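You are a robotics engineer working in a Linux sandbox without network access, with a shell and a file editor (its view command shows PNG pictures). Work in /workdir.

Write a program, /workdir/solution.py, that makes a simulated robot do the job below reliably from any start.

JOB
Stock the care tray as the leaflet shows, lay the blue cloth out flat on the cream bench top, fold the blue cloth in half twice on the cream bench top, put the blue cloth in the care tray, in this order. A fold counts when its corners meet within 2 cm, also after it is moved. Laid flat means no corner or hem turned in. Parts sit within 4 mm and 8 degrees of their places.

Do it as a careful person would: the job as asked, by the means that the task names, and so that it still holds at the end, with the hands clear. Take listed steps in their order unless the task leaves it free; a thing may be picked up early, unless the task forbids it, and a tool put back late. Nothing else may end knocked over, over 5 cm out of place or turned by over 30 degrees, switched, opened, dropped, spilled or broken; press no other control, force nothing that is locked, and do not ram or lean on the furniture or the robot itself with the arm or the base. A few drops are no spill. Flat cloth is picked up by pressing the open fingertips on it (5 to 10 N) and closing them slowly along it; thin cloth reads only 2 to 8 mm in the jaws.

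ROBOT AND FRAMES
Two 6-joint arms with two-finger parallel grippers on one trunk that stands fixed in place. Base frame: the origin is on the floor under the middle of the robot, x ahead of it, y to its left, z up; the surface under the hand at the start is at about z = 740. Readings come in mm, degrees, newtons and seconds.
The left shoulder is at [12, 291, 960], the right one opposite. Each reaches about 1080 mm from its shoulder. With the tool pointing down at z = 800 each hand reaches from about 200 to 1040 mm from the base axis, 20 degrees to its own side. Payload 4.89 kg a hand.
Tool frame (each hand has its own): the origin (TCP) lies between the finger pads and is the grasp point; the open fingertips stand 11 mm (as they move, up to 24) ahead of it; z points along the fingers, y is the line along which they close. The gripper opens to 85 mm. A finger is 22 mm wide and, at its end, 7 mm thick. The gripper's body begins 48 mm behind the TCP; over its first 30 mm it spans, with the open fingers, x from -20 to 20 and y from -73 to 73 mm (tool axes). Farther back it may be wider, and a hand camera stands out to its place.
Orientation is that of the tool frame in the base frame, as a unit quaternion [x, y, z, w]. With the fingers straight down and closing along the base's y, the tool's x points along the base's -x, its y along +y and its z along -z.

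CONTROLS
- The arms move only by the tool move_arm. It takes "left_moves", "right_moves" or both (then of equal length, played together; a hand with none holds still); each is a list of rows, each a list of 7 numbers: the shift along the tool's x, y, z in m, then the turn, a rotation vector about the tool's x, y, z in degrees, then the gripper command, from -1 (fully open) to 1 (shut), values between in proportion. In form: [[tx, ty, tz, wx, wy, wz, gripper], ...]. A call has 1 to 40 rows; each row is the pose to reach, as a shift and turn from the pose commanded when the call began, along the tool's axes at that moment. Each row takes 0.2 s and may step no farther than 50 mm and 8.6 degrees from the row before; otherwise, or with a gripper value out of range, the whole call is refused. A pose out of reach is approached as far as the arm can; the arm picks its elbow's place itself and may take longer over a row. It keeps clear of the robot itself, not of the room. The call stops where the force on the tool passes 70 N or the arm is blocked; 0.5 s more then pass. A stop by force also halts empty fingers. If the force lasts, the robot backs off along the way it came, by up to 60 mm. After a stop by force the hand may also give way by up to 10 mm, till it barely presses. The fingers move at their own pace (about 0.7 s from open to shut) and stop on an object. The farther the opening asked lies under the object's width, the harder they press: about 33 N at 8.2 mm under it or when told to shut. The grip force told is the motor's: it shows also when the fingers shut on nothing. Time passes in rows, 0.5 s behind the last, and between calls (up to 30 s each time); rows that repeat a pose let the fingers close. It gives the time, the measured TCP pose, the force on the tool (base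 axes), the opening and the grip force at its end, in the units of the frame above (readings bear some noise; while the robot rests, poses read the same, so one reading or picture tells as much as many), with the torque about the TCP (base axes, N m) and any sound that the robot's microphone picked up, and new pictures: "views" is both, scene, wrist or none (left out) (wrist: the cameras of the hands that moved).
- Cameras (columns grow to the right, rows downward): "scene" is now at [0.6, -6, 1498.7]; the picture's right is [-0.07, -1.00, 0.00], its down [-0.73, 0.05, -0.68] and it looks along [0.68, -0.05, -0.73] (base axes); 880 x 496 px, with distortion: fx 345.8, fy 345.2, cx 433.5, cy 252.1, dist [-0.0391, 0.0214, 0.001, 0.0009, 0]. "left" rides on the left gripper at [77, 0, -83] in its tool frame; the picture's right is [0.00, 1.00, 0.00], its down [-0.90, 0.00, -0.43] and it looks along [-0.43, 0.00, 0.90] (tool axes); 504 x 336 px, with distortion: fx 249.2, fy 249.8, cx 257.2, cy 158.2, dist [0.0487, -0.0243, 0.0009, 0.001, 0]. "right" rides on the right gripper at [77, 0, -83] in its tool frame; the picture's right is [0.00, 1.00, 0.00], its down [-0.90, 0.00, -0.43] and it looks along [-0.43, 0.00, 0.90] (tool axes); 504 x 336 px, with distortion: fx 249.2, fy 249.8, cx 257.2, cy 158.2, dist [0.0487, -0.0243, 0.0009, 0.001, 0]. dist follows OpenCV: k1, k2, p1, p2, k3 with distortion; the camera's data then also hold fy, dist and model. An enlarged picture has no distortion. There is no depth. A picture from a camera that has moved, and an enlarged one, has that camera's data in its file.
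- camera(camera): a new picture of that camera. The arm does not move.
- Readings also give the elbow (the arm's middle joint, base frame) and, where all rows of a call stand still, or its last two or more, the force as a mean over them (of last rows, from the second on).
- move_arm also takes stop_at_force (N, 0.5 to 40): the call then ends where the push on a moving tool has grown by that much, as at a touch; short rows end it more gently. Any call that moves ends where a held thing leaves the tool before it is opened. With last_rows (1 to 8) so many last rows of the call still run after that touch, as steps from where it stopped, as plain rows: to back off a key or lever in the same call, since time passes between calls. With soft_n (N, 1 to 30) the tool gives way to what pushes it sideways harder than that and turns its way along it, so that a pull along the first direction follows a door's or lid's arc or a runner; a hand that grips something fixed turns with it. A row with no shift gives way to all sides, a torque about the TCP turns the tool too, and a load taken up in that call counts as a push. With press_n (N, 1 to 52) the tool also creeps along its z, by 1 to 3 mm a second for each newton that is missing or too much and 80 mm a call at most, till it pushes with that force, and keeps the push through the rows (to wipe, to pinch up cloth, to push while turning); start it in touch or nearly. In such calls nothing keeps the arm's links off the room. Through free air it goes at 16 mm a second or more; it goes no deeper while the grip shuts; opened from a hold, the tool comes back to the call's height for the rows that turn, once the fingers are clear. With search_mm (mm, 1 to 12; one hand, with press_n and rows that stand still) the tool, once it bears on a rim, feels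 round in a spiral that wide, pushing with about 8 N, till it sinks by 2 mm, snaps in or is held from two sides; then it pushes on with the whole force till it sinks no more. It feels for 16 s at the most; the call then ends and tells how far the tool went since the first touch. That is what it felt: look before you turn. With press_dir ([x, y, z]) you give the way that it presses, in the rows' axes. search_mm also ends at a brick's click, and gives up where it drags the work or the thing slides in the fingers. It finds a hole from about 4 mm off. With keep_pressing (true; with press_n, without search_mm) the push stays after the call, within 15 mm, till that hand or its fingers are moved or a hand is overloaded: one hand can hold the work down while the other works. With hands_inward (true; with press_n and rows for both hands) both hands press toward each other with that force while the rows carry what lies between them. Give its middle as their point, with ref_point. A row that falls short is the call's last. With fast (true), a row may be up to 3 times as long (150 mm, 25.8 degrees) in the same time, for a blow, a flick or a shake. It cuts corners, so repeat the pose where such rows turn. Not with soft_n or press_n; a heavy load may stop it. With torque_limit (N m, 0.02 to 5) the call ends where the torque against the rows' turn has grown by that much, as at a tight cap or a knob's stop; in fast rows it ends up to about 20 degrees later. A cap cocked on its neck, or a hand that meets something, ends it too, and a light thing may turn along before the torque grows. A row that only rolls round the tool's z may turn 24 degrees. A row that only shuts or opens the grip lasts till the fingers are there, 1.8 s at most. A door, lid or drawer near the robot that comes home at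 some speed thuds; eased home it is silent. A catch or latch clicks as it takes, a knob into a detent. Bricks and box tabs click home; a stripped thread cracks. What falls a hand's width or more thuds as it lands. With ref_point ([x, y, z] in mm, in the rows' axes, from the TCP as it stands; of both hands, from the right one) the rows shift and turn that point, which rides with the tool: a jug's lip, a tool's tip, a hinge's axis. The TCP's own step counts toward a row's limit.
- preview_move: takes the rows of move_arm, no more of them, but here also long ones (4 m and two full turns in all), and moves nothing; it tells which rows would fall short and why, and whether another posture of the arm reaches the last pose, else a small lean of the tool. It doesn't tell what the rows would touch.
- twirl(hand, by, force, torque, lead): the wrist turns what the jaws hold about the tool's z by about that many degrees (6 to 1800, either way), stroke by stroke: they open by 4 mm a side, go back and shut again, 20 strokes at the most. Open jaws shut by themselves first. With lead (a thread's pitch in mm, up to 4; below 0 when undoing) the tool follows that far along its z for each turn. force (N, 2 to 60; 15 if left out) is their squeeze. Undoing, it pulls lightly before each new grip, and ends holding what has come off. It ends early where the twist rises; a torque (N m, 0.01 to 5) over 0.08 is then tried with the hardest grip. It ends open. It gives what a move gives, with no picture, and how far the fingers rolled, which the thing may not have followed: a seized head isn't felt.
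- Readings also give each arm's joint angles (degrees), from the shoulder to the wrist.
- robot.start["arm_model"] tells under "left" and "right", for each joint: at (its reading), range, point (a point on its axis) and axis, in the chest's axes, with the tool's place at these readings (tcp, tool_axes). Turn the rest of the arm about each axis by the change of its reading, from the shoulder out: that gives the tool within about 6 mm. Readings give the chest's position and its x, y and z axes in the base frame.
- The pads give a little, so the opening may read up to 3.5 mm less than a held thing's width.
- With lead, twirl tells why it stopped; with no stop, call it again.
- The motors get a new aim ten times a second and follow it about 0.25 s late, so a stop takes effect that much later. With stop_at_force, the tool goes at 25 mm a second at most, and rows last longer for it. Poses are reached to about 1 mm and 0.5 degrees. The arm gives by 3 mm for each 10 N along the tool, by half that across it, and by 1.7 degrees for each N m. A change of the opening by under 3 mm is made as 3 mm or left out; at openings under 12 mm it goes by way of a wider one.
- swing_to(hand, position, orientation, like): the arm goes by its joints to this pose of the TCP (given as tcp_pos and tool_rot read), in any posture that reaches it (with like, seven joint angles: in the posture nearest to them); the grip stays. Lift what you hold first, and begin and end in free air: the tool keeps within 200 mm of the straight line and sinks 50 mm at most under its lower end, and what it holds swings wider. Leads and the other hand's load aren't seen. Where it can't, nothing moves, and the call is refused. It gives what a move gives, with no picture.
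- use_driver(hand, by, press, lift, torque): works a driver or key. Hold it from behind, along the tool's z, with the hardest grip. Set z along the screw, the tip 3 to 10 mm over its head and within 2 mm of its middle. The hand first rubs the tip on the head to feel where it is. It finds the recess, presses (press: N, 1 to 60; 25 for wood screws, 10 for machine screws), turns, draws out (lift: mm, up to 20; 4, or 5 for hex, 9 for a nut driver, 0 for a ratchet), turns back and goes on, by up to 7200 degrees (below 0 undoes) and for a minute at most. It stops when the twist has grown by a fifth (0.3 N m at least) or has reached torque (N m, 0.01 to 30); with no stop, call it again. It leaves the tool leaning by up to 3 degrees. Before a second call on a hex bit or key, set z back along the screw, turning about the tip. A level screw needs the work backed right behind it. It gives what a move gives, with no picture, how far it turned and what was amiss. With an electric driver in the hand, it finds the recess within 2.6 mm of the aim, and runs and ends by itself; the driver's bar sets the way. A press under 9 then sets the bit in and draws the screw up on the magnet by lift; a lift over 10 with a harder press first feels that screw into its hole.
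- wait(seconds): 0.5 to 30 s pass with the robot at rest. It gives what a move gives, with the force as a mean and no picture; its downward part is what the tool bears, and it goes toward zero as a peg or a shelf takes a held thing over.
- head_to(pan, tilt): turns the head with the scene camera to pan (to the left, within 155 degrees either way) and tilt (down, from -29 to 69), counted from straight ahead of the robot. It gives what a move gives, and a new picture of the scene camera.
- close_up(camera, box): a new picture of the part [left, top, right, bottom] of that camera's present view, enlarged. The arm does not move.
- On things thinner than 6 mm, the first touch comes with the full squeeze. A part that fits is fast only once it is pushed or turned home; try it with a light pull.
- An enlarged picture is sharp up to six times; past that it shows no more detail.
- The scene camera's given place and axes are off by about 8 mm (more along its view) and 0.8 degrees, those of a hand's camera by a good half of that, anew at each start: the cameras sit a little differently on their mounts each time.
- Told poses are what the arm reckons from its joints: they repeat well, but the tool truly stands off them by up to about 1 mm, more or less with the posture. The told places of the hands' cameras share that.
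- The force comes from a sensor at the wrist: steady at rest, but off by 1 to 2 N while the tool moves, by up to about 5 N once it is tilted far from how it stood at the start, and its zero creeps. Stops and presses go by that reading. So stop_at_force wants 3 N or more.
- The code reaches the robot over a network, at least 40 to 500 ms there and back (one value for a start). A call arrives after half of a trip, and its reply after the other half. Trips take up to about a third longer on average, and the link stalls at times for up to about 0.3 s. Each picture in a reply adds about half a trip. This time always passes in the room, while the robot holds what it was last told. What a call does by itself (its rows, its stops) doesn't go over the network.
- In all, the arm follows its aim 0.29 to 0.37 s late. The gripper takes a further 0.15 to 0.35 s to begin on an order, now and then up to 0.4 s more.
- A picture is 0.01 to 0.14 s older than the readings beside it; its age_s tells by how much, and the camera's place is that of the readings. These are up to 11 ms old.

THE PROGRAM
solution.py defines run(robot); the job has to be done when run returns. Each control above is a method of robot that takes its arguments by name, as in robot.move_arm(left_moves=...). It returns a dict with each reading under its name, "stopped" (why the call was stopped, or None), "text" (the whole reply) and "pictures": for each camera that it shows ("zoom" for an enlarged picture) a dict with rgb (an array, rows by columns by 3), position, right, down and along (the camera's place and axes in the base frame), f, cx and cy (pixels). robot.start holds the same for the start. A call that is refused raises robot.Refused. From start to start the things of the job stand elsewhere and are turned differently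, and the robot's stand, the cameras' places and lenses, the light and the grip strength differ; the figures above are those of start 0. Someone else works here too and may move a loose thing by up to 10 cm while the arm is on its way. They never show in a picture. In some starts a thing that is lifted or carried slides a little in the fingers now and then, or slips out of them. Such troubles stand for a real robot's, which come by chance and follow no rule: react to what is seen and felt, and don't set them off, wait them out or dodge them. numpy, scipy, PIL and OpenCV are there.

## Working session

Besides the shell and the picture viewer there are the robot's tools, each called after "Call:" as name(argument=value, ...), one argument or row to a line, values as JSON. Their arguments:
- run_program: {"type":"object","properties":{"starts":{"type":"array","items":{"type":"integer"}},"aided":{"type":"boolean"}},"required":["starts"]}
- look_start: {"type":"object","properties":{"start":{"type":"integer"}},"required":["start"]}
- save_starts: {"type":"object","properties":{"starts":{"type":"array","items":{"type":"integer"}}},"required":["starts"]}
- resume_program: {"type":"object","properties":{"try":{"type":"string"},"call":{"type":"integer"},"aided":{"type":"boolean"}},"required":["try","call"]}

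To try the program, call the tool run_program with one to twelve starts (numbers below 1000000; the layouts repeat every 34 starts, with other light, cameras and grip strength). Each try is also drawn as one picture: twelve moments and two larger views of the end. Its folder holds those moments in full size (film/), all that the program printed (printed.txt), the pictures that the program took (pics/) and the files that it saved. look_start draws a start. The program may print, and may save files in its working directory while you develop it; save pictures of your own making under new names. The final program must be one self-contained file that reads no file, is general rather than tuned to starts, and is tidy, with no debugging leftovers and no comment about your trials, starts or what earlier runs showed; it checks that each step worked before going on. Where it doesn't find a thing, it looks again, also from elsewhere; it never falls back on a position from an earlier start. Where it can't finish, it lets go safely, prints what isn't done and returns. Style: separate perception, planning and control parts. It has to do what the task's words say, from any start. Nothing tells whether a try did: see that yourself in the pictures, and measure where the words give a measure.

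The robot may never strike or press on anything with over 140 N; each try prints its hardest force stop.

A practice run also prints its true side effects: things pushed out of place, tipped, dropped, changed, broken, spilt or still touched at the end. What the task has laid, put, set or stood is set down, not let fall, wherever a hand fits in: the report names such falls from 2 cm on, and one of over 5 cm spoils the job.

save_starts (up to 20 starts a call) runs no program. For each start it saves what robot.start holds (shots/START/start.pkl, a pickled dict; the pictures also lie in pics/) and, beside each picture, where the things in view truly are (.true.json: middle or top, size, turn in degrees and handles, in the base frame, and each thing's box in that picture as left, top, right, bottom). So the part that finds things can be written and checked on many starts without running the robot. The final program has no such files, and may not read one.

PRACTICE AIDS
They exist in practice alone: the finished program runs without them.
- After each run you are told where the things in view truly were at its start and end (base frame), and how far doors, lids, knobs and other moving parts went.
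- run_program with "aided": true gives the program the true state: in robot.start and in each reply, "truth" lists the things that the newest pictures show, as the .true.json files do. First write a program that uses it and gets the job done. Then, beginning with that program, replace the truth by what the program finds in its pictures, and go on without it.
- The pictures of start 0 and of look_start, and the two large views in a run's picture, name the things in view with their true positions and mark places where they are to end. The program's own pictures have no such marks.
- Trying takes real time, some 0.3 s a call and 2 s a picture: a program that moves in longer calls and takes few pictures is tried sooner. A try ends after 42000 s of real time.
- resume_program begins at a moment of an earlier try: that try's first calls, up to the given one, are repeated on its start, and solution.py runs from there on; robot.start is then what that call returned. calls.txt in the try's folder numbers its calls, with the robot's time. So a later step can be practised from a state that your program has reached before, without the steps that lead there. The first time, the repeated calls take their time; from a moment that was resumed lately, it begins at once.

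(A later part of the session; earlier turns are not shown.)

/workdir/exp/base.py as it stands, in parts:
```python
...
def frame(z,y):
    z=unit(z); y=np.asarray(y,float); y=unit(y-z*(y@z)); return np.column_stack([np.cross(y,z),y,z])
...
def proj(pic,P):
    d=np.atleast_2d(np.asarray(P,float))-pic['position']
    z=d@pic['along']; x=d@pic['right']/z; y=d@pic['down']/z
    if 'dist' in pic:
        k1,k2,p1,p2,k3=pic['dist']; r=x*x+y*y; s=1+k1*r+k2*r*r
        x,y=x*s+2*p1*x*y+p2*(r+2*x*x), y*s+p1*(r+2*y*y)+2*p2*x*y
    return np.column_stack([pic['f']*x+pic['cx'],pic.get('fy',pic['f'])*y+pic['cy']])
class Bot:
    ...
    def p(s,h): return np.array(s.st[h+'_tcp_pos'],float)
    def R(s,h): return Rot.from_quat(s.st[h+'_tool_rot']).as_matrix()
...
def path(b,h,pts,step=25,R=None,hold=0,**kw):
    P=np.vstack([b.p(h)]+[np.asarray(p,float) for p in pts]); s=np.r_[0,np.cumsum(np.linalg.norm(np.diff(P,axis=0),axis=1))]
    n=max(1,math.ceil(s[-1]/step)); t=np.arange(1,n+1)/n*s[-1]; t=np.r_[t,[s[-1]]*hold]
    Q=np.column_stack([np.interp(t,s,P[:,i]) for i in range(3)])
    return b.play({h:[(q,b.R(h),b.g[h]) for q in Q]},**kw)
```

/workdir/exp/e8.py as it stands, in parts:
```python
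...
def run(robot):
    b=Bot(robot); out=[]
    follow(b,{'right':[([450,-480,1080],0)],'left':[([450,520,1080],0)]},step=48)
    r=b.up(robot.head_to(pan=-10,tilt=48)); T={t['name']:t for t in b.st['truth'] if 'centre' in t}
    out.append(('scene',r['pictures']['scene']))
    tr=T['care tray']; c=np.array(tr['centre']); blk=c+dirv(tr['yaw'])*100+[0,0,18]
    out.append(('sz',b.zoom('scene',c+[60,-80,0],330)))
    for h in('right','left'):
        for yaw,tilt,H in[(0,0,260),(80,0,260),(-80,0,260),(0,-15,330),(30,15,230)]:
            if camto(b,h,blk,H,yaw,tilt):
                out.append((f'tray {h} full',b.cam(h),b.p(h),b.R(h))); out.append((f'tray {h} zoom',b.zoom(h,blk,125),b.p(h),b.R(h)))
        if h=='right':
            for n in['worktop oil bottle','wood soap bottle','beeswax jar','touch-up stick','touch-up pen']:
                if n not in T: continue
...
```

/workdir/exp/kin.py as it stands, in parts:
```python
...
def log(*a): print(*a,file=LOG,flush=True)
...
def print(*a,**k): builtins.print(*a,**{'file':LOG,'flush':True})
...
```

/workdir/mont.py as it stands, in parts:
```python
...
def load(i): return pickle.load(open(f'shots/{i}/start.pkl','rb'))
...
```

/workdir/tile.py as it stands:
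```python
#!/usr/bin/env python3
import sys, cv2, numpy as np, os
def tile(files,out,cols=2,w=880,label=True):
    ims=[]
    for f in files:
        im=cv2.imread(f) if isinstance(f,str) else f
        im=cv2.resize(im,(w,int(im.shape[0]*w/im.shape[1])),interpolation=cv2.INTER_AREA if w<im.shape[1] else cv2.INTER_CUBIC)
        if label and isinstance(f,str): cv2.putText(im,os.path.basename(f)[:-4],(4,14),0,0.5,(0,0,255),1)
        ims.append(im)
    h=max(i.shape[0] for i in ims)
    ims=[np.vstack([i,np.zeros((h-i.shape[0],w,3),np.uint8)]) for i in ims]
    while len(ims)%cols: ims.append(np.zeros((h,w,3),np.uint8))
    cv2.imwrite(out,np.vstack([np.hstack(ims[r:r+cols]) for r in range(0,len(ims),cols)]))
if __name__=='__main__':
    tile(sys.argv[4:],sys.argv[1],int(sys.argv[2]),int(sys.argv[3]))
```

View /workdir/v/a.png

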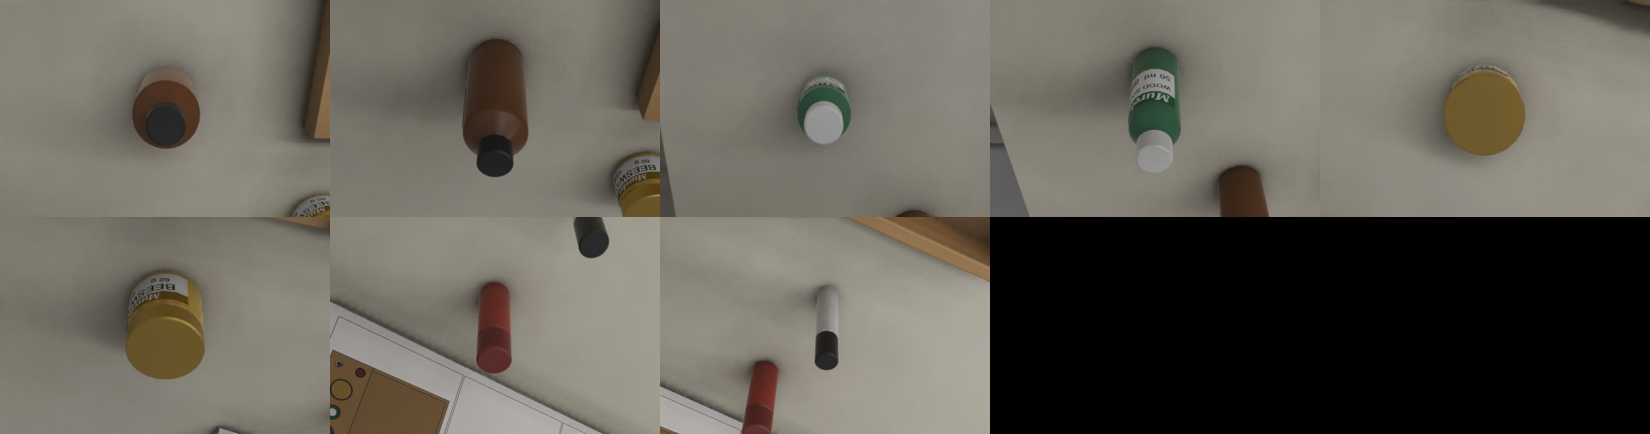

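View /workdir/v/b.png

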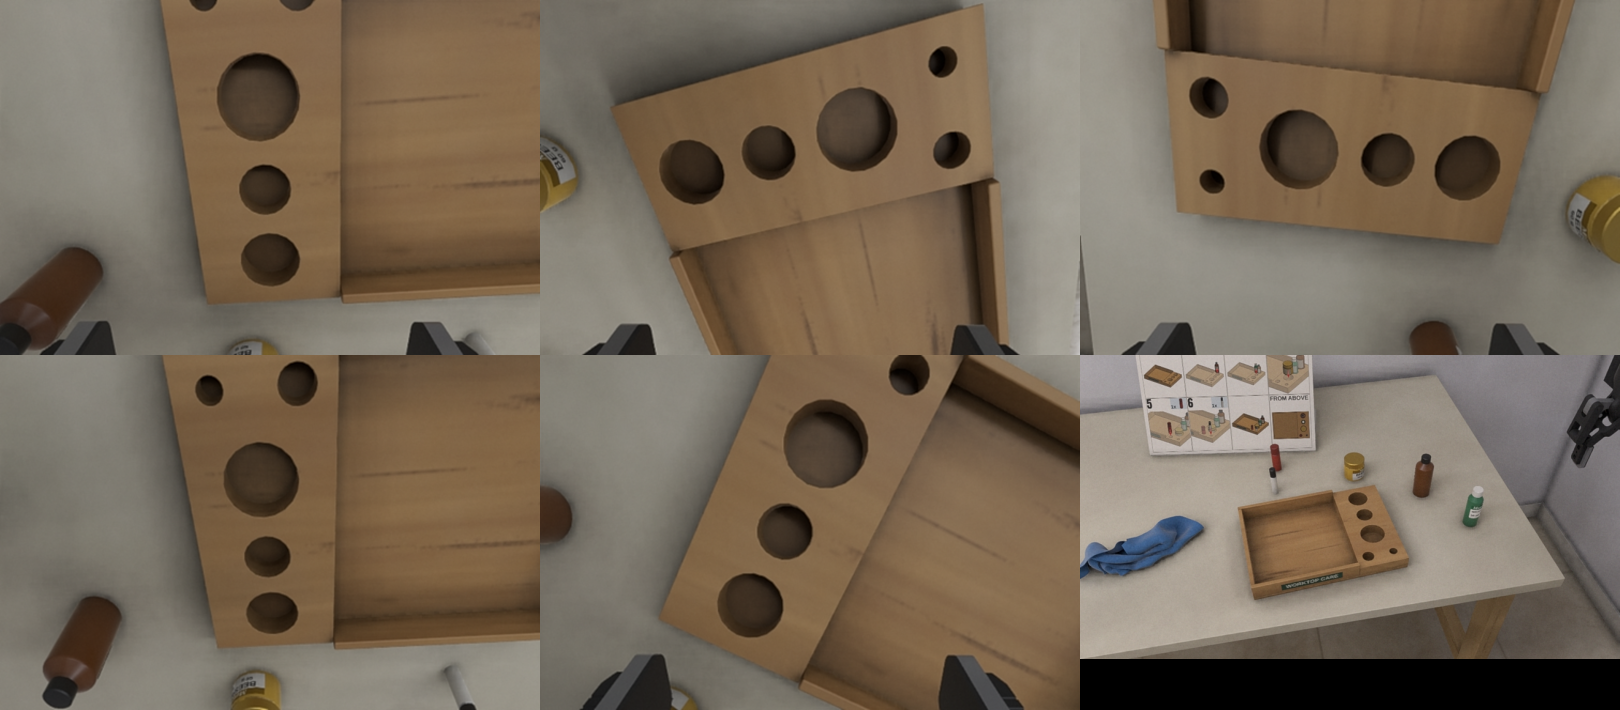

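```bash
cd /workdir && python3 - <<'EOF'
import pickle,re,collections
c=collections.Counter(); ex={}
for s in (0,5,12,20):
    for tr,r in pickle.load(open(f'runs/012_start{s}/prev.pkl','rb')):
        for line in r['text'].split('\n'):
            k=re.sub(r'[-0-9.]+(, [0-9]+)*','#',line); k=re.sub('left|right','H',k); c[k]+=1; ex[k]=line
for k,v in c.most_common(14): print(v,ex[k][:260])
EOF
```

```text
232 every row is in reach
35 left hand would fall short: row 1, 2 (row 1: joint 3 at its end (1 is at the shoulder); short by 83.0 mm and 10.0 degrees; another posture of the arm reaches the last pose)
15 right hand would fall short: row 1, 2 (row 1: the arm would meet the other arm; short by 27.0 mm and 0.0 degrees; another posture of the arm reaches the last pose)
5 right hand would fall short: row 4, 5, 6, 7, 8 (row 4: joint 3 at its end (1 is at the shoulder); short by 11.0 mm and 0.0 degrees; no clear posture reaches the last pose from here; it does with the tool turned by [8.0, -29.0, -4.0] degrees about the base axes
1 left hand would fall short: row 1, 2, 3, 4, 5, 6, 7, 8 (row 1: joint 3 at its end (1 is at the shoulder); short by 170.0 mm and 17.0 degrees; no clear posture reaches the last pose from here; it does with the tool turned by [0.0, -30.0, 0.0] degrees about the 
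```

```bash
cd /workdir && cat > src/a_geometry.py <<'EOF'
"""Stock the care tray, spread the cloth, fold it twice and lay it in the tray.

Parts: geometry, knowledge of the things, perception, planning, control, steps of the job.
Lengths are in mm and angles in degrees, in the robot's base frame.
"""
import itertools
import math
from collections import namedtuple

import cv2
import numpy as np
from scipy import ndimage
from scipy.optimize import least_squares
from scipy.spatial.transform import Rotation


# ======================================================================================
# Geometry
# ======================================================================================

UP = np.array([0.0, 0.0, 1.0])
HANDS = ("left", "right")
OTHER = {"left": "right", "right": "left"}
Pose = namedtuple("Pose", "p R")


class Trouble(Exception):
    """A step could not be done."""


def norm(v):
    return float(np.linalg.norm(v))


def unit(v):
    return np.asarray(v, float) / max(norm(v), 1e-9)


def at(p, z=0.0):
    """The point over p at height z."""
    return np.array([p[0], p[1], z], float)


def apart(p, q):
    """Distance as seen from above."""
    return math.hypot(p[0] - q[0], p[1] - q[1])


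def heading(angle):
    return np.array([math.cos(math.radians(angle)), math.sin(math.radians(angle)), 0.0])


def bearing(v):
    return math.degrees(math.atan2(v[1], v[0]))


def wrap(angle):
    return (angle + 180.0) % 360.0 - 180.0


def cross(a, b):
    return np.array([a[1] * b[2] - a[2] * b[1], a[2] * b[0] - a[0] * b[2], a[0] * b[1] - a[1] * b[0]])


def rotation(vector):
    """Matrix of a rotation vector given in degrees."""
    return Rotation.from_rotvec(vector, degrees=True).as_matrix()


def rotation_vector(R):
    return Rotation.from_matrix(R).as_rotvec(degrees=True)


def tool_axes(yaw, pitch=0.0):
    """Fingers down, the hand facing yaw with its camera behind; pitch swings the fingers toward yaw."""
    face, c, s = heading(yaw), math.cos(math.radians(pitch)), math.sin(math.radians(pitch))
    return np.column_stack([-c * face - s * UP, heading(yaw + 90), s * face - c * UP])


def leaned(R, toward, angle):
    """R with the fingers swung by angle toward a bearing."""
    return rotation(heading(toward - 90) * angle) @ R


def yaw_of(R):
    return bearing(R[:, 1]) - 90.0


def ring(centre, radius, count):
    """Points of a level circle and their outward directions."""
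    angles = np.arange(count) * 2 * math.pi / count
    outward = np.column_stack([np.cos(angles), np.sin(angles), np.zeros(count)])
    return centre + radius * outward, outward
EOF
cat > /tmp/t1.py <<'EOF'
import sys; sys.path.insert(0,'/workdir'); exec(open('/workdir/src/a_geometry.py').read())
import pickle
from tile import tile
def proj(pic,P):
    d=np.asarray(P,float)-pic['position']; z=d@pic['along']
    return np.stack([pic['f']*(d@pic['right'])/z+pic['cx'],pic.get('fy',pic['f'])*(d@pic['down'])/z+pic['cy']],-1)
T,out=pickle.load(open('/workdir/runs/012_start20/data.pkl','rb'))
print({k:v for k,v in out[2][1].items() if k!='rgb'});print({k:v for k,v in out[3][1].items() if k!='rgb'})
tr=T['care tray']; ims=[]
for o in out:
    if o[0].endswith('zoom') and o[0].startswith('tray right'):
        u,v=np.meshgrid(np.arange(20,180,0.4),np.arange(130,-130,-0.4))
        P=at(tr['centre'],776)+u[...,None]*heading(tr['yaw'])+v[...,None]*heading(tr['yaw']+90)
        m=proj(o[1],P).astype(np.float32); im=cv2.remap(o[1]['rgb'][:,:,::-1],m[...,0],m[...,1],cv2.INTER_LINEAR)
        for a in range(20,180,20): cv2.line(im,(int((a-20)/.4),0),(int((a-20)/.4),12),(0,0,255),1); cv2.putText(im,str(a),(int((a-20)/.4),24),0,0.4,(0,0,255))
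        for a in range(-120,130,20): cv2.line(im,(0,int((130-a)/.4)),(12,int((130-a)/.4)),(0,0,255),1); cv2.putText(im,str(a),(14,int((130-a)/.4)),0,0.4,(0,0,255))
        ims.append(im)
tile(ims[:3],'/workdir/v/a.png',3,400)
EOF
python3 /tmp/t1.py
```

```text
{'position': array([ 623.3, -193. , 1031.4]), 'right': array([ 2.0e-04,  1.0e+00, -2.4e-03]), 'down': array([9.045e-01, 7.000e-04, 4.265e-01]), 'along': array([ 0.4265, -0.0022, -0.9045]), 'f': 249.2, 'cx': 257.2, 'cy': 158.2, 'fy': 249.8, 'dist': array([ 0.0487, -0.0243,  0.0009,  0.001 ,  0.    ]), 'model': 'radial', 'age_s': 0.11}
{'position': array([ 623.3, -193.1, 1031.6]), 'right': array([ 3.e-04,  1.e+00, -2.e-03]), 'down': array([9.044e-01, 5.000e-04, 4.267e-01]), 'along': array([ 0.4267, -0.0019, -0.9044]), 'f': 380.7, 'cx': 251.0, 'cy': 237.8, 'age_s': 0.092}
```

View /workdir/v/a.png

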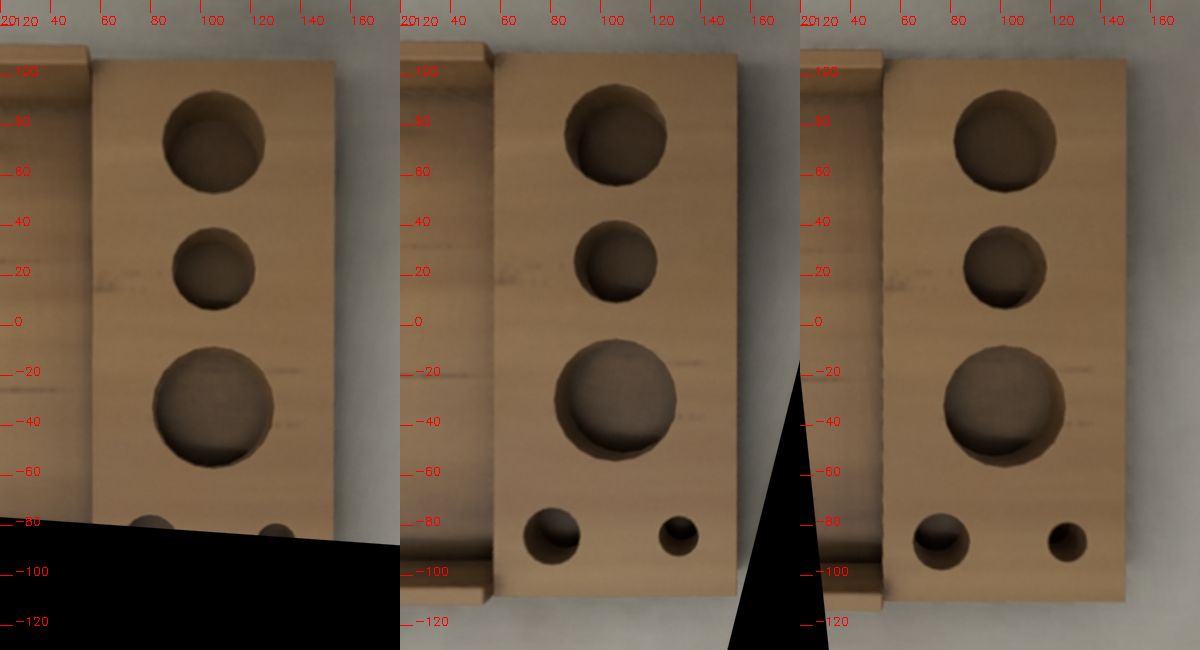

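```bash
cd /workdir && cat > src/c_view.py <<'EOF'


# ======================================================================================
# Perception
# ======================================================================================

class View:
    """A picture with its camera. mount corrects the told camera: turn, then shift, in its own axes."""

    def __init__(self, picture, camera, mount):
        self.camera = camera
        self.rgb = np.asarray(picture["rgb"], np.float32)
        self.told = Pose(np.array(picture["position"], float),
                         np.column_stack([picture["right"], picture["down"], picture["along"]]))
        self.focal = np.array([picture["f"], picture.get("fy", picture["f"])], float)
        self.middle = np.array([picture["cx"], picture["cy"]], float)
        self.dist = np.array(picture["dist"], float) if picture.get("dist") is not None else np.zeros(5)
        self.size = np.array(self.rgb.shape[1::-1])
        self.remount(mount)

    def remount(self, mount):
        self.eye = self.told.p + self.told.R @ mount[3:]
        self.axes = self.told.R @ rotation(mount[:3])

    def project(self, points):
        local = (np.asarray(points, float) - self.eye) @ self.axes
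        depth = np.maximum(local[..., 2], 1.0)
        x, y = local[..., 0] / depth, local[..., 1] / depth
        if self.dist.any():
            k1, k2, p1, p2, k3 = self.dist
            r = np.minimum(x * x + y * y, 3.0)
            gain = 1 + r * (k1 + r * (k2 + r * k3))
            x, y = (x * gain + 2 * p1 * x * y + p2 * (r + 2 * x * x),
                    y * gain + p1 * (r + 2 * y * y) + 2 * p2 * x * y)
        return np.stack([x, y], -1) * self.focal + self.middle

    def rays(self, pixels):
        flat = (np.asarray(pixels, float).reshape(-1, 2) - self.middle) / self.focal
        if self.dist.any():
            flat = cv2.undistortPoints(flat[:, None], np.eye(3), self.dist)[:, 0]
        return np.column_stack([flat, np.ones(len(flat))]) @ self.axes.T

    def onto(self, pixels, z):
        """Where the rays through the pixels meet the level plane at z."""
        rays = self.rays(pixels)
        return self.eye + rays * ((z - self.eye[2]) / rays[:, 2])[:, None]

    def colours(self, points):
        """Colours seen at an array of points, NaN outside the picture."""
        pixels = self.project(points).astype(np.float32)
        sheet = pixels.reshape(-1, pixels.shape[-2], 2) if pixels.ndim > 1 else pixels.reshape(1, 1, 2)
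        seen = cv2.remap(self.rgb, sheet, None, cv2.INTER_LINEAR, borderValue=(np.nan,) * 3)
        return seen.reshape(pixels.shape[:-1] + (3,))


class Plan:
    """A level grid for redrawing pictures as seen from above: rows run along x, columns along y."""

    def __init__(self, low, high, z, step):
        self.low, self.z, self.step = np.array(low[:2], float), z, step
        x, y = np.arange(low[0], high[0], step), np.arange(low[1], high[1], step)
        self.points = np.stack(np.broadcast_arrays(x[:, None], y[None, :], float(z)), -1)

    @classmethod
    def around(cls, centre, half, z, step):
        return cls(np.array(centre[:2]) - half, np.array(centre[:2]) + half, z, step)

    def place(self, cells):
        cells = np.asarray(cells, float)
        return np.concatenate([self.low + cells * self.step, np.full(cells.shape[:-1] + (1,), self.z)], -1)

    def cell(self, points):
        return (np.asarray(points, float)[..., :2] - self.low) / self.step

    def read(self, layer, points, outside=0.0):
        cells = np.moveaxis(self.cell(points), -1, 0)
        return ndimage.map_coordinates(np.asarray(layer, np.float32), cells, order=1, cval=outside)


def tones(rgb):
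    return np.log(rgb + 8.0)


def find_edges(view, points, outward, reach, brighter_outside=False):
    """The clearest change of colour within reach of each point, along its outward direction.

    Returns the pixels and the heights of the steps found there; 0 where nothing is seen."""
    pace = min(0.25, reach / 12)
    shifts = np.arange(-reach - 1.0, reach + 1.0 + pace / 2, pace)
    profile = tones(view.colours(points[:, None] + shifts[:, None] * outward[:, None]))
    slope = ndimage.gaussian_filter1d(profile, 0.45 / pace, axis=1, order=1, mode="nearest") / pace
    steps = slope.mean(2) if brighter_outside else np.sqrt((slope ** 2).mean(2))
    steps = np.nan_to_num(steps)
    rows = np.arange(len(points))
    best = np.argmax(steps * np.exp(-0.5 * (shifts / reach) ** 2), 1).clip(1, len(shifts) - 2)
    before, peak, after = steps[rows, best - 1], steps[rows, best], steps[rows, best + 1]
    between = np.clip(0.5 * (after - before) / np.maximum(2 * peak - before - after, 1e-6), -1, 1)
    found = points + (shifts[best] + between * pace)[:, None] * outward
    return view.project(found), np.where(np.isnan(profile).any((1, 2)), 0.0, peak)
EOF
cat > /tmp/t2.py <<'EOF'
import sys; sys.path.insert(0,'/workdir')
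for f in('a_geometry','c_view'): exec(open(f'/workdir/src/{f}.py').read())
import pickle
np.set_printoptions(precision=2,suppress=True,linewidth=150)
H0=np.array([[107,76.5,21],[107,25,17],[107,-32,25],[81,-88,11.5],[133,-88,8]],float)
for s in(0,5,12,20):
    T,out=pickle.load(open(f'/workdir/runs/012_start{s}/data.pkl','rb')); tr=T['care tray']
    V=[View(o[1],o[0].split()[1],np.zeros(6)) for o in out if o[0].endswith('zoom') and o[0].startswith('tray')]
    x=np.r_[769,H0.ravel(),np.zeros(12)]
    def cen(x,i): h=x[1:16].reshape(5,3)[i]; return at(tr['centre'],x[0])+h[0]*heading(tr['yaw'])+h[1]*heading(tr['yaw']+90),h[2]
    def mount(x,v): return x[16:22] if v.camera=='right' else x[22:28]
    for reach in(7,4,2,1.5):
        obs=[]
        for v in V:
            v.remount(mount(x,v))
            for i in range(5):
                c,r=cen(x,i); px,st=find_edges(v,*ring(c,r,36),reach,True); ok=st>0.04
                if ok.sum()>20: obs.append((v,i,px[ok]))
        def res(x):
            o=[]
            for v in V: v.remount(mount(x,v))
            for v,i,px in obs: c,r=cen(x,i); o.append(np.linalg.norm(v.onto(px,x[0])-c,axis=1)-r)
            return np.concatenate(o+[x[16:]/np.tile([.5,.5,.5,4,4,4],2)*0.5])
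        r=least_squares(res,x,loss='soft_l1',f_scale=0.3); x=r.x
    print(s,len(V),'z',x[0].round(2),'rms',np.sqrt(np.mean(r.fun**2)).round(2),np.median(abs(r.fun)).round(2),'mounts',x[16:]); print(x[1:16])
EOF
python3 /tmp/t2.py
```

```text
0 5 z 770.67 rms 0.16 0.08 mounts [ 0.06 -0.86  0.49 -0.39 -0.5  -5.25  0.    0.    0.    0.    0.    0.  ]
[105.62  77.67  20.94 104.8   25.81  16.95 103.86 -31.05  24.93  77.11 -86.39  11.57 128.95 -87.28   8.05]
5 10 z 769.33 rms 0.24 0.15 mounts [ 0.24  0.1   0.1   0.68  4.36  1.79  0.43 -0.06  0.01 -3.99  0.67  3.28]
[105.52  76.55  20.75 105.41  24.94  16.73 105.31 -31.49  24.56  79.47 -86.82  11.22 130.95 -86.97   7.68]
12 5 z 769.45 rms 0.18 0.11 mounts [ 0.34  0.03 -0.19  2.56 -1.92 -0.74  0.    0.    0.    0.    0.    0.  ]
[105.46  77.26  20.64 105.64  25.88  16.72 105.8  -30.53  24.69  80.24 -86.03  11.42 131.8  -85.96   7.89]
20 7 z 770.83 rms 0.18 0.1 mounts [ 0.03 -0.24 -0.23  2.93  1.86 -2.39 -0.48 -0.17  0.31  2.09  0.51 11.35]
[103.87  77.74  20.88 103.91  25.55  16.87 103.89 -31.67  24.95  77.86 -87.76  11.48 129.98 -87.79   7.93]
```

```bash
cd /workdir && cat > /tmp/t3.py <<'EOF'
import sys; sys.path.insert(0,'/workdir')
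for f in('a_geometry','c_view'): exec(open(f'/workdir/src/{f}.py').read())
import pickle
from tile import tile
ims=[];pr=[]
for s in(0,5,12,20):
    T,out=pickle.load(open(f'/workdir/runs/012_start{s}/data.pkl','rb')); tr=T['care tray']
    v=View(out[0][1],'scene',np.zeros(6)); g=Plan((300,-900),(1400,1100),740,2.5)
    im=np.nan_to_num(v.colours(g.points))[::-1,::-1,::-1].astype(np.uint8); ims.append(im)
    if s in(5,12):
      for o in out:
        if o[0] in T and o[0]!='care tray' :
            v=View(o[1],'right',np.zeros(6)); c=at(T[o[0]]['centre'],740); d=unit(at(c-v.eye))
            if apart(c,v.eye)<120 : continue
            a,z=np.meshgrid(np.arange(-30,30,.25),np.arange(120,-10,-.25))
            P=c+a[...,None]*cross(d,UP)+z[...,None]*UP
            im=np.nan_to_num(v.colours(P)*1.5).clip(0,255)[:,:,::-1].astype(np.uint8).copy()
            for k in range(0,120,10): cv2.line(im,(0,int((120-k)*4)),(25,int((120-k)*4)),(0,0,255)); cv2.putText(im,str(k),(0,int((120-k)*4)-2),0,.35,(0,0,255))
            pr.append(im)
tile(ims,'/workdir/v/a.png',2,760); tile(pr[:7],'/workdir/v/b.png',7,240)
EOF
python3 /tmp/t3.py
```

```text
(no output)
```

View /workdir/v/a.png

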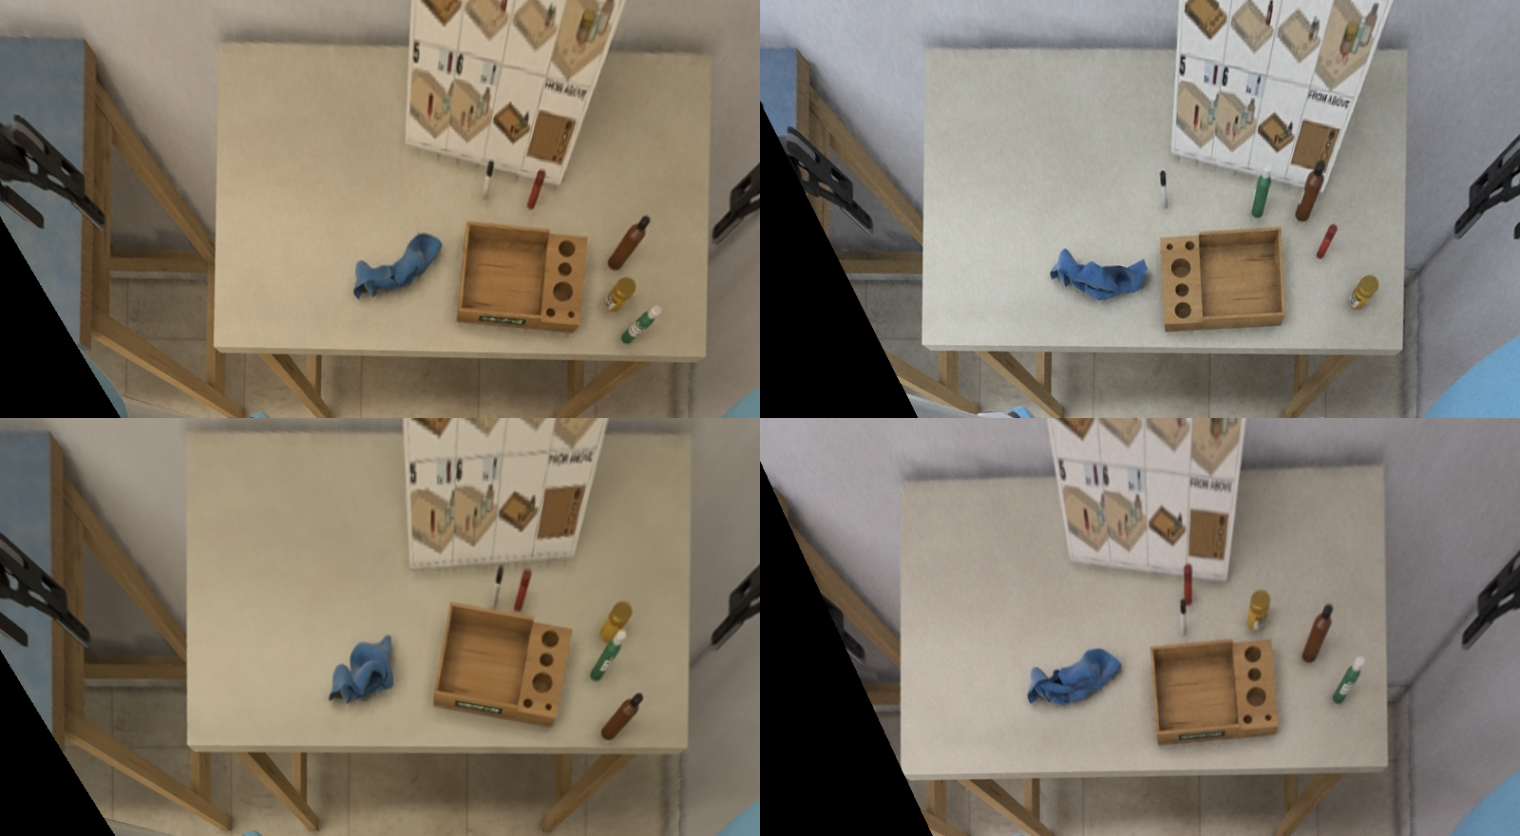

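View /workdir/v/b.png

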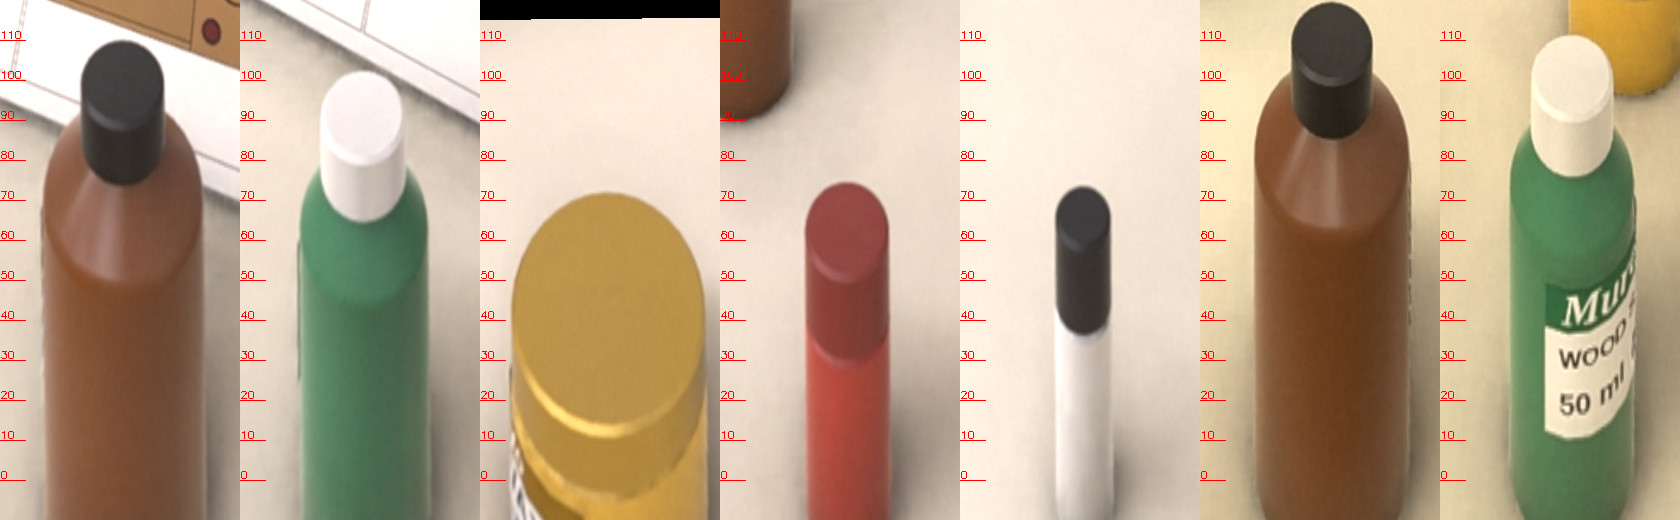

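```bash
cd /workdir && cat > src/b_things.py <<'EOF'


# ======================================================================================
# The things of the job
# ======================================================================================

# bands: (from height, to height, radius at the lower end, at the upper end, colour);
# hole: its place in the tray; hold: height of the grasp; label: heights of the label's white field.
Kind = namedtuple("Kind", "name radius height bands hole hold label")

LEAFLET_ORDER = (
    Kind("worktop oil bottle", 20.0, 106.0,
         ((0, 77, 20, 20, "brown"), (77, 91, 20, 10, "brown"), (91, 106, 10.5, 10.5, "black")),
         (105.0, 78.0), 70.0, (24, 44)),
    Kind("wood soap bottle", 16.0, 98.0,
         ((0, 72, 16, 16, "green"), (72, 83, 16, 10, "green"), (83, 98, 10.5, 10.5, "white")),
         (105.0, 26.0), 66.0, (24, 44)),
    Kind("beeswax jar", 24.0, 52.0,
         ((0, 39, 23.5, 23.5, "gold"), (39, 52, 24, 24, "gold")), (105.0, -31.0), 51.0, (9, 22)),
    Kind("touch-up stick", 10.5, 70.0,
         ((0, 50, 10.5, 10.5, "red"), (50, 70, 10.5, 10.5, "red")), (79.0, -87.0), 60.0, None),
    Kind("touch-up pen", 7.0, 72.0,
         ((0, 52, 7, 7, "white"), (52, 72, 7, 7, "black")), (131.0, -87.0), 62.0, None),
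)

BENCH_Z = 740.0
BENCH_WIDTH, BENCH_DEPTH = 1280.0, 780.0
LEAFLET_WIDTH, LEAFLET_HEIGHT = 420.0, 275.0


class Placed:
    """Something that stands on the bench: u runs along its yaw, v to the left of that."""

    def __init__(self, centre, yaw):
        self.centre, self.yaw = np.array(centre, float), float(yaw)
        self.axes = np.array([heading(yaw), heading(yaw + 90), UP])

    def point(self, u, v, height=0.0):
        return self.centre + np.array([u, v, height], float) @ self.axes

    def local(self, points):
        return (np.asarray(points, float) - self.centre) @ self.axes.T

    def box_distance(self, points, low, high):
        """Distance from a box given in own axes; negative inside."""
        local = self.local(points)
        out = np.maximum(np.array(low) - local, local - np.array(high))
        return np.linalg.norm(np.maximum(out, 0), axis=-1) + np.minimum(out.max(-1), 0)


class Bench(Placed):
    """Placed by the middle of its front edge."""

    def inset(self, points):
        """How far the points lie inside the top's edges."""
        local = self.local(points)
        return np.minimum(np.minimum(local[..., 0], BENCH_DEPTH - local[..., 0]),
                          BENCH_WIDTH / 2 - abs(local[..., 1]))


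class Leaflet(Placed):
    """Placed by the middle of its foot, facing against its yaw."""

    def distance(self, points):
        return self.box_distance(points, (0, -LEAFLET_WIDTH / 2, -50), (200, LEAFLET_WIDTH / 2, LEAFLET_HEIGHT))


class Tray(Placed):
    """u runs from the open compartment to the block with the holes."""
    HALF = (155.0, 112.0)
    WALL, RIM, BLOCK_TOP, FLOOR = 10.0, 40.0, 30.0, 6.0
    BLOCK_FROM, PLAY = 53.0, 1.0

    def hole(self, kind, height=BLOCK_TOP):
        return self.point(*kind.hole, height)

    def compartment(self):
        return self.point((self.BLOCK_FROM - self.HALF[0] + self.WALL) / 2, 0, self.FLOOR)

    def footprint_distance(self, points):
        return self.box_distance(points, (-self.HALF[0], -self.HALF[1], -1e3), (*self.HALF, 1e3))

    def distance(self, points):
        (u, v), wall = self.HALF, self.WALL
        boxes = (((self.BLOCK_FROM, -v, -50), (u, v, self.BLOCK_TOP)), ((-u, -v, -50), (wall - u, v, self.RIM)),
                 ((-u, -v, -50), (self.BLOCK_FROM, wall - v, self.RIM)),
                 ((-u, v - wall, -50), (self.BLOCK_FROM, v, self.RIM)))
        return np.min([self.box_distance(points, *box) for box in boxes], 0)

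    @classmethod
    def outline(cls, empty):
        """Points on the top edges in own axes, their outward directions, and which are rims of holes."""
        points, outward, rims = [], [], []
        for kind in empty:
            rim = ring(np.array([*kind.hole, cls.BLOCK_TOP]), kind.radius + cls.PLAY, 32)
            points += list(rim[0])
            outward += list(rim[1])
            rims += [True] * 32
        (u, v), edges = cls.HALF, []
        for side in (-1, 1):
            for inset in (0, cls.WALL):
                edges.append(((25 - u, side * (v - inset), cls.RIM), (40, side * (v - inset), cls.RIM), (0, side, 0)))
            edges.append(((65, side * v, cls.BLOCK_TOP), (u - 10, side * v, cls.BLOCK_TOP), (0, side, 0)))
        edges += [((inset - u, 25 - v, cls.RIM), (inset - u, v - 25, cls.RIM), (-1, 0, 0)) for inset in (0, cls.WALL)]
        edges.append(((u, 10 - v, cls.BLOCK_TOP), (u, v - 10, cls.BLOCK_TOP), (1, 0, 0)))
        for first, last, direction in edges:
            points += list(np.linspace(first, last, 16))
            outward += [direction] * 16
            rims += [False] * 16
        return np.array(points), np.array(outward, float), np.array(rims)
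EOF
cat > src/d_room.py <<'EOF'


# Colours against the bench top: log brightness, log red/green, log blue/green, and their spreads.
COLOURS = {
    "bench": ((0.0, 0.0, 0.0), (0.30, 0.04, 0.06)),
    "wood": ((-0.55, 0.27, -0.25), (0.45, 0.10, 0.14)),
    "brown": ((-1.15, 0.55, -0.25), (0.35, 0.14, 0.20)),
    "black": ((-1.40, -0.03, 0.12), (0.40, 0.12, 0.16)),
    "green": ((-0.80, -0.60, -0.20), (0.40, 0.22, 0.16)),
    "white": ((0.0, -0.02, 0.13), (0.28, 0.05, 0.06)),
    "gold": ((-0.50, 0.20, -0.70), (0.40, 0.09, 0.22)),
    "red": ((-0.95, 0.80, 0.05), (0.35, 0.22, 0.14)),
}


def bench_colour(view):
    """The colour that most of the brighter things at the bench's height have."""
    seen = view.colours(Plan((600, -400), (950, 600), BENCH_Z, 8).points).reshape(-1, 3)
    seen = seen[~np.isnan(seen[:, 0])]
    return np.median(seen[seen.sum(1) >= np.median(seen.sum(1))], 0)


def shades(rgb, bench):
    """Brightness and two colour ratios, against the bench's colour."""
    t = tones(rgb) - tones(bench)
    return np.stack([t.mean(-1), t[..., 0] - t[..., 1], t[..., 2] - t[..., 1]], -1)


def likeness(shade, colour):
    middle, spread = COLOURS[colour]
    return np.nan_to_num(np.exp(-0.5 * (((shade - middle) / spread) ** 2).sum(-1) / 1.5))


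def best_placing(plan, layers, yaws, allowed=None):
    """Slides and turns a pattern over the plan. layers: pairs of a map and the pattern's points on it.

    Returns the best mean of the maps under the points, with its place and yaw."""
    best = (-np.inf, None, None)
    for yaw in yaws:
        axes = np.array([heading(yaw)[:2], heading(yaw + 90)[:2]])
        total = 0
        for layer, pattern in layers:
            cells = np.rint(np.asarray(pattern, float) @ axes / plan.step).astype(int)
            half = np.abs(cells).max()
            kernel = np.zeros((2 * half + 1,) * 2, np.float32)
            np.add.at(kernel, tuple((cells + half).T), 1.0 / len(cells) / len(layers))
            total = total + cv2.filter2D(layer.astype(np.float32), -1, kernel, borderType=cv2.BORDER_CONSTANT)
        if allowed is not None:
            total = np.where(allowed, total, -np.inf)
        cell = np.unravel_index(np.argmax(total), total.shape)
        if total[cell] > best[0]:
            best = (float(total[cell]), plan.place(cell), yaw)
    return best


def patch(us, vs):
    return np.array(list(itertools.product(us, vs)), float)


def find_bench(view):
    """The bench top, from the steps in brightness at its front edge and at its two ends."""
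    plan = Plan((300, -1100), (1100, 1300), BENCH_Z, 2.0)
    light = tones(view.colours(plan.points)).mean(-1)
    rise = np.nan_to_num(ndimage.gaussian_filter(light, (1.2, 3), order=(1, 0))).clip(0, 0.03)
    xs, ys = np.arange(380.0, 720.0), np.arange(-350.0, 550.0, 10)
    slopes = np.radians(np.arange(-6, 6.1, 0.25))
    lines = np.array([plan.read(rise, np.stack(np.broadcast_arrays(xs[:, None] - slope * ys, ys), -1)).mean(1)
                      for slope in slopes])
    row, column = np.unravel_index(np.argmax(lines), lines.shape)
    line = lines[row]
    peaks = [i for i in range(column, min(column + 30, len(xs) - 1))
             if line[i] >= max(line[i - 1], line[i + 1], 0.3 * line[column])]
    front = Placed((xs[max(peaks)], 0, BENCH_Z), math.degrees(slopes[row]))
    sideways = np.nan_to_num(ndimage.gaussian_filter(light, (3, 2), order=(0, 1))).clip(-0.03, 0.03)
    vs = np.arange(-1000.0, 1250.0, 2)
    strips = front.centre + np.arange(20, 300, 10)[:, None, None] * front.axes[0] + vs[:, None] * front.axes[1]
    steps = plan.read(sideways, strips).mean(0)
    span = int(BENCH_WIDTH / 2)
    right, left = steps[:-span], -steps[span:]
    near = np.argmax(ndimage.maximum_filter1d(right, 21) + ndimage.maximum_filter1d(left, 21) + 0.1 * (right + left))
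    window = slice(max(near - 20, 0), near + 21)
    ends = [vs[window][np.argmax(side[window])] for side in (right, left)]
    return Bench(front.point(0, np.mean(ends) + BENCH_WIDTH / 2), front.yaw)


def find_leaflet(view, bench, reference):
    """The leaflet's foot: a white margin with bare bench before and beside it, pictures behind it."""
    plan = Plan(bench.point(250, -BENCH_WIDTH / 2 - 50), bench.point(1000, BENCH_WIDTH / 2 + 50), BENCH_Z, 4.0)
    shade = shades(view.colours(plan.points), reference)
    paper = np.nan_to_num(shade[..., 2] - shade[..., 1] + 0.3 * shade[..., 0]).clip(0, 0.12) / 0.12
    printed = (np.nan_to_num(abs(shade[..., 0] - ndimage.median_filter(shade[..., 0], 15))) > 0.1) * 1.0
    bare = likeness(shade, "bench") * (1 - printed)
    half = LEAFLET_WIDTH / 2
    across, beside = np.arange(8 - half, half, 8), (-half - 30, -half - 15, half + 15, half + 30)
    layers = ((paper, patch((8, 16), across)), (1 - paper, patch((-10, -18), across)),
              (bare, patch((-25, -45), across)), (bare, patch((8, 16, 24), beside)),
              (printed, patch(np.arange(50, 170, 12), across)))
    score, place, yaw = best_placing(plan, layers, np.arange(-30, 31, 2), bench.inset(plan.points) > 60)
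    return Leaflet(place, yaw) if score > 0.5 else None


def spot_tray(view, bench, reference):
    """The tray's rough place, as a wooden oblong; which end holds the block is left open."""
    plan = Plan(bench.point(-40, -BENCH_WIDTH / 2), bench.point(620, BENCH_WIDTH / 2), BENCH_Z + 25, 5.0)
    wood = (likeness(shades(view.colours(plan.points), reference), "wood") > 0.2) * 1.0
    (u, v), step = Tray.HALF, 10
    inside = patch(np.arange(5 - u, u, step), np.arange(5 - v, v, step))
    around = np.vstack([patch((-u - 20, u + 20), np.arange(-v, v, step)),
                        patch(np.arange(-u, u, step), (-v - 25, v + 25))])
    score, place, yaw = best_placing(plan, ((wood, inside), (1 - wood, around)), np.arange(0, 180, 3),
                                     bench.inset(plan.points) > 60)
    return Tray(at(place, BENCH_Z), yaw) if score > 0.7 else None


def match_holes(view, guess, empty, slack, turn):
    """Moves the guess by up to slack and turn so that the empty holes fall on dark discs."""
    plan = Plan.around(guess.centre, 190 + slack, guess.centre[2] + Tray.BLOCK_TOP, 1.0)
    light = tones(view.colours(plan.points)).mean(-1)
    light = np.where(np.isnan(light), np.nanmedian(light), light).astype(np.float32)
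    layers = []
    for kind in empty:
        half = int(kind.radius) + 6
        radius = np.hypot(*np.mgrid[-half:half + 1, -half:half + 1]) - kind.radius - Tray.PLAY
        inner, outer = (radius > -3.5) & (radius < -0.5), (radius > 0.5) & (radius < 3.5)
        kernel = (outer / outer.sum() - inner / inner.sum()).astype(np.float32)
        layers.append((cv2.filter2D(light, -1, kernel), [kind.hole]))
    near = np.linalg.norm((plan.points - guess.centre)[..., :2], axis=-1) <= slack
    score, place, yaw = best_placing(plan, layers, guess.yaw + np.arange(-turn, turn + 0.1, 1.0), near)
    return score, Tray(at(place, guess.centre[2]), yaw)


def fit_tray(views, guesses, empty, mounts, cameras=(), tray_known=False):
    """Fits the tray's edges to the views, each with its own first guess, and the mounts of the named cameras.

    Returns the tray, the mounts and the share of the edge points that were found where they belong."""
    local, outward, rims = Tray.outline(empty)
    first = guesses[0]

    def unpack(x):
        fitted = dict(mounts, **{camera: x[4 + 6 * i:10 + 6 * i] for i, camera in enumerate(cameras)})
        for view in views:
            view.remount(fitted[view.camera])
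        return (first if tray_known else Tray(first.centre + x[:3], first.yaw + x[3])), fitted

    def misses(x, seen):
        tray, _ = unpack(x)
        parts = []
        for view, (chosen, pixels) in zip(views, seen):
            found = tray.local(view.onto(pixels, tray.centre[2] + local[chosen, 2]))
            parts.append(((found - local[chosen]) * outward[chosen]).sum(1) * np.where(rims[chosen], 1.0, 0.5))
        return np.concatenate(parts + [x * trust])

    trust = np.r_[1e-3, 1e-3, 3.0 if cameras else 300.0, 1e-3, np.tile([1, 1, 1, 0.12, 0.12, 0.12], len(cameras))]
    x = np.concatenate([np.zeros(4)] + [mounts[camera] for camera in cameras])
    for round_, reach in enumerate((3.5, 3.0, 2.0, 1.5)):
        tray, _ = unpack(x)
        seen = []
        for view, guess in zip(views, guesses):
            model = guess if round_ == 0 else tray
            points, directions = model.centre + local @ model.axes, outward @ model.axes
            pixels, steps = np.zeros((len(local), 2)), np.zeros(len(local))
            for part, darker_inside in ((rims, True), (~rims, False)):
                if part.any():
                    pixels[part], steps[part] = find_edges(view, points[part], directions[part], reach, darker_inside)
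            seen.append((steps > 0.03, pixels[steps > 0.03]))
        fit = least_squares(misses, x, args=(seen,), loss="soft_l1", f_scale=0.25, x_scale="jac", max_nfev=25)
        x = fit.x
    close = int((abs(fit.fun[:-len(x)]) < 0.6).sum())
    return (*unpack(x), close / (len(local) * len(views)))
EOF
cat > /tmp/lib.py <<'EOF'
import sys,pickle,glob,json,time; sys.path.insert(0,'/workdir')
for f in sorted(glob.glob('/workdir/src/[a-y]_*.py')): exec(open(f).read())
from tile import tile
np.set_printoptions(precision=2,suppress=True,linewidth=170)
Z6=np.zeros(6)
def loadpic(png):
    d=json.load(open(png[:-4]+'.json')); d={k:(np.array(v) if isinstance(v,list) else v) for k,v in d.items()}; d['rgb']=cv2.imread(png)[:,:,::-1]; return d
EOF
cat > /tmp/t4.py <<'EOF'
exec(open('/tmp/lib.py').read())
for s in(0,5,12,20):
    T,out=pickle.load(open(f'/workdir/runs/012_start{s}/data.pkl','rb')); tr=T['care tray']
    t0=time.time()
    v=View(out[0][1],'scene',Z6); ref=bench_colour(v); bench=find_bench(v); tray=spot_tray(v,bench,ref); lf=find_leaflet(v,bench,ref)
    z=View(out[1][1],'scene',Z6)
    ms=[match_holes(z,Tray(tray.centre,tray.yaw+k),LEAFLET_ORDER,25,7) for k in(0,180)]; sc,g=max(ms,key=lambda m:m[0])
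    print(s,'bench',bench.centre,bench.yaw,'tray',tray.centre,tray.yaw,[round(m[0],2) for m in ms],g.centre,wrap(g.yaw),'true',tr['centre'],tr['yaw'],'leaf',lf and (lf.centre,lf.yaw),round(time.time()-t0,1))
    V=[View(o[1],o[0].split()[1],Z6) for o in out if o[0].endswith('zoom') and o[0].startswith('tray')]
    G=[match_holes(w,g,LEAFLET_ORDER,35,4) for w in V]
    M={c:Z6 for c in('scene','left','right')}
    t,M,q=fit_tray(V,[x[1] for x in G],LEAFLET_ORDER,M,sorted({w.camera for w in V}))
    print('  ',np.array([x[0] for x in G]),t.centre,round(wrap(t.yaw),2),M['right'],M['left'],round(q,2),round(time.time()-t0,1))
    _,M,q=fit_tray([z,z],[t,g],LEAFLET_ORDER,M,['scene'],True); v.remount(M['scene']); bench=find_bench(v);lf=find_leaflet(v,bench,ref)
    print('  scene',M['scene'],round(q,2),bench.centre,bench.yaw,'leaf',lf and (lf.centre,lf.yaw))
    pickle.dump((M,t.centre,t.yaw),open(f'/tmp/cal{s}.pkl','wb'))
EOF
python3 /tmp/t4.py
```

```text
0 bench [ 471.53 -112.97  740.  ] -1.25 tray [ 647.58 -271.95  740.  ] 84.0 [0.08, 0.84] [ 645.58 -266.95  740.  ] -95.0 true [657.0, -250.0, 760.0] -94.0 leaf (array([ 970.42, -180.26,  740.  ]), -16.0) 2.0
   [0.59 1.01 0.95 0.96 0.69] [ 657.94 -249.45  740.41] -94.53 [ 0.1  -0.76  0.12 -0.4  -0.21 -5.77] [0. 0. 0. 0. 0. 0.] 0.64 4.1
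  scene [ 0.34 -0.59 -0.63 -8.15  0.82  6.17] 0.87 [481.14 -98.   740.  ] -0.5 leaf (array([ 985.11, -162.15,  740.  ]), -14.0)
5 bench [484.5  38.  740. ] -0.7500000000000001 tray [ 641.12 -116.42  740.  ] 93.0 [0.78, 0.08] [ 640.12 -115.42  740.  ] 93.0 true [641.0, -109.0, 760.0] 94.0 leaf (array([973.44, -83.22, 740.  ]), -14.0) 2.2
   [0.75 0.9  0.81 0.79 0.79 0.89 0.99 0.98 0.9  0.86] [ 641.06 -108.58  739.84] 93.6 [ 0.04 -0.01  0.42  0.82  4.37 -1.59] [ 0.24 -0.14  0.29 -4.    0.63  0.03] 0.66 6.9
  scene [ -0.03  -0.78  -0.37   8.48  -0.01 -20.28] 0.91 [479.21  48.   740.  ] -0.25 leaf (array([978.2 , -75.08, 740.  ]), -14.0)
12 bench [532.54 -53.   740.  ] -0.5 tray [ 721.95 -217.62  740.  ] 78.0 [0.08, 0.68] [ 721.95 -218.62  740.  ] -100.0 true [716.0, -210.0, 760.0] -100.0 leaf (array([1024.51, -165.15,  740.  ]), 4.0) 2.2
   [0.71 1.08 1.01 0.97 0.83] [ 714.78 -210.56  739.97] -99.3 [ 0.18  0.15 -0.7   2.64 -1.76 -4.22] [0. 0. 0. 0. 0. 0.] 0.67 4.5
  scene [-0.58 -0.62 -0.6   7.54 -3.57  7.36] 0.9 [526. -50. 740.] 0.0 leaf (array([1008., -156.,  740.]), 6.0)
20 bench [470.91  82.99 740.  ] 0.7500000000000001 tray [659.29 -97.48 740.  ] 93.0 [0.09, 0.72] [660.29 -93.48 740.  ] -85.0 true [668.0, -93.0, 760.0] -86.0 leaf (array([997.92,  68.32, 740.  ]), -8.0) 2.3
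   [0.6  1.04 1.01 0.94 0.76 0.72 0.7 ] [666.99 -91.94 740.18] -85.79 [ 0.19 -0.2  -0.42  2.97  2.19 -1.12] [-0.37 -0.13  0.12  2.17  0.59 12.6 ] 0.64 5.7
  scene [ 0.31 -0.46  0.91  5.35  0.58 -2.83] 0.83 [478.43  98.   740.  ] -0.25 leaf (array([1017.41,   70.91,  740.  ]), -10.0)
```

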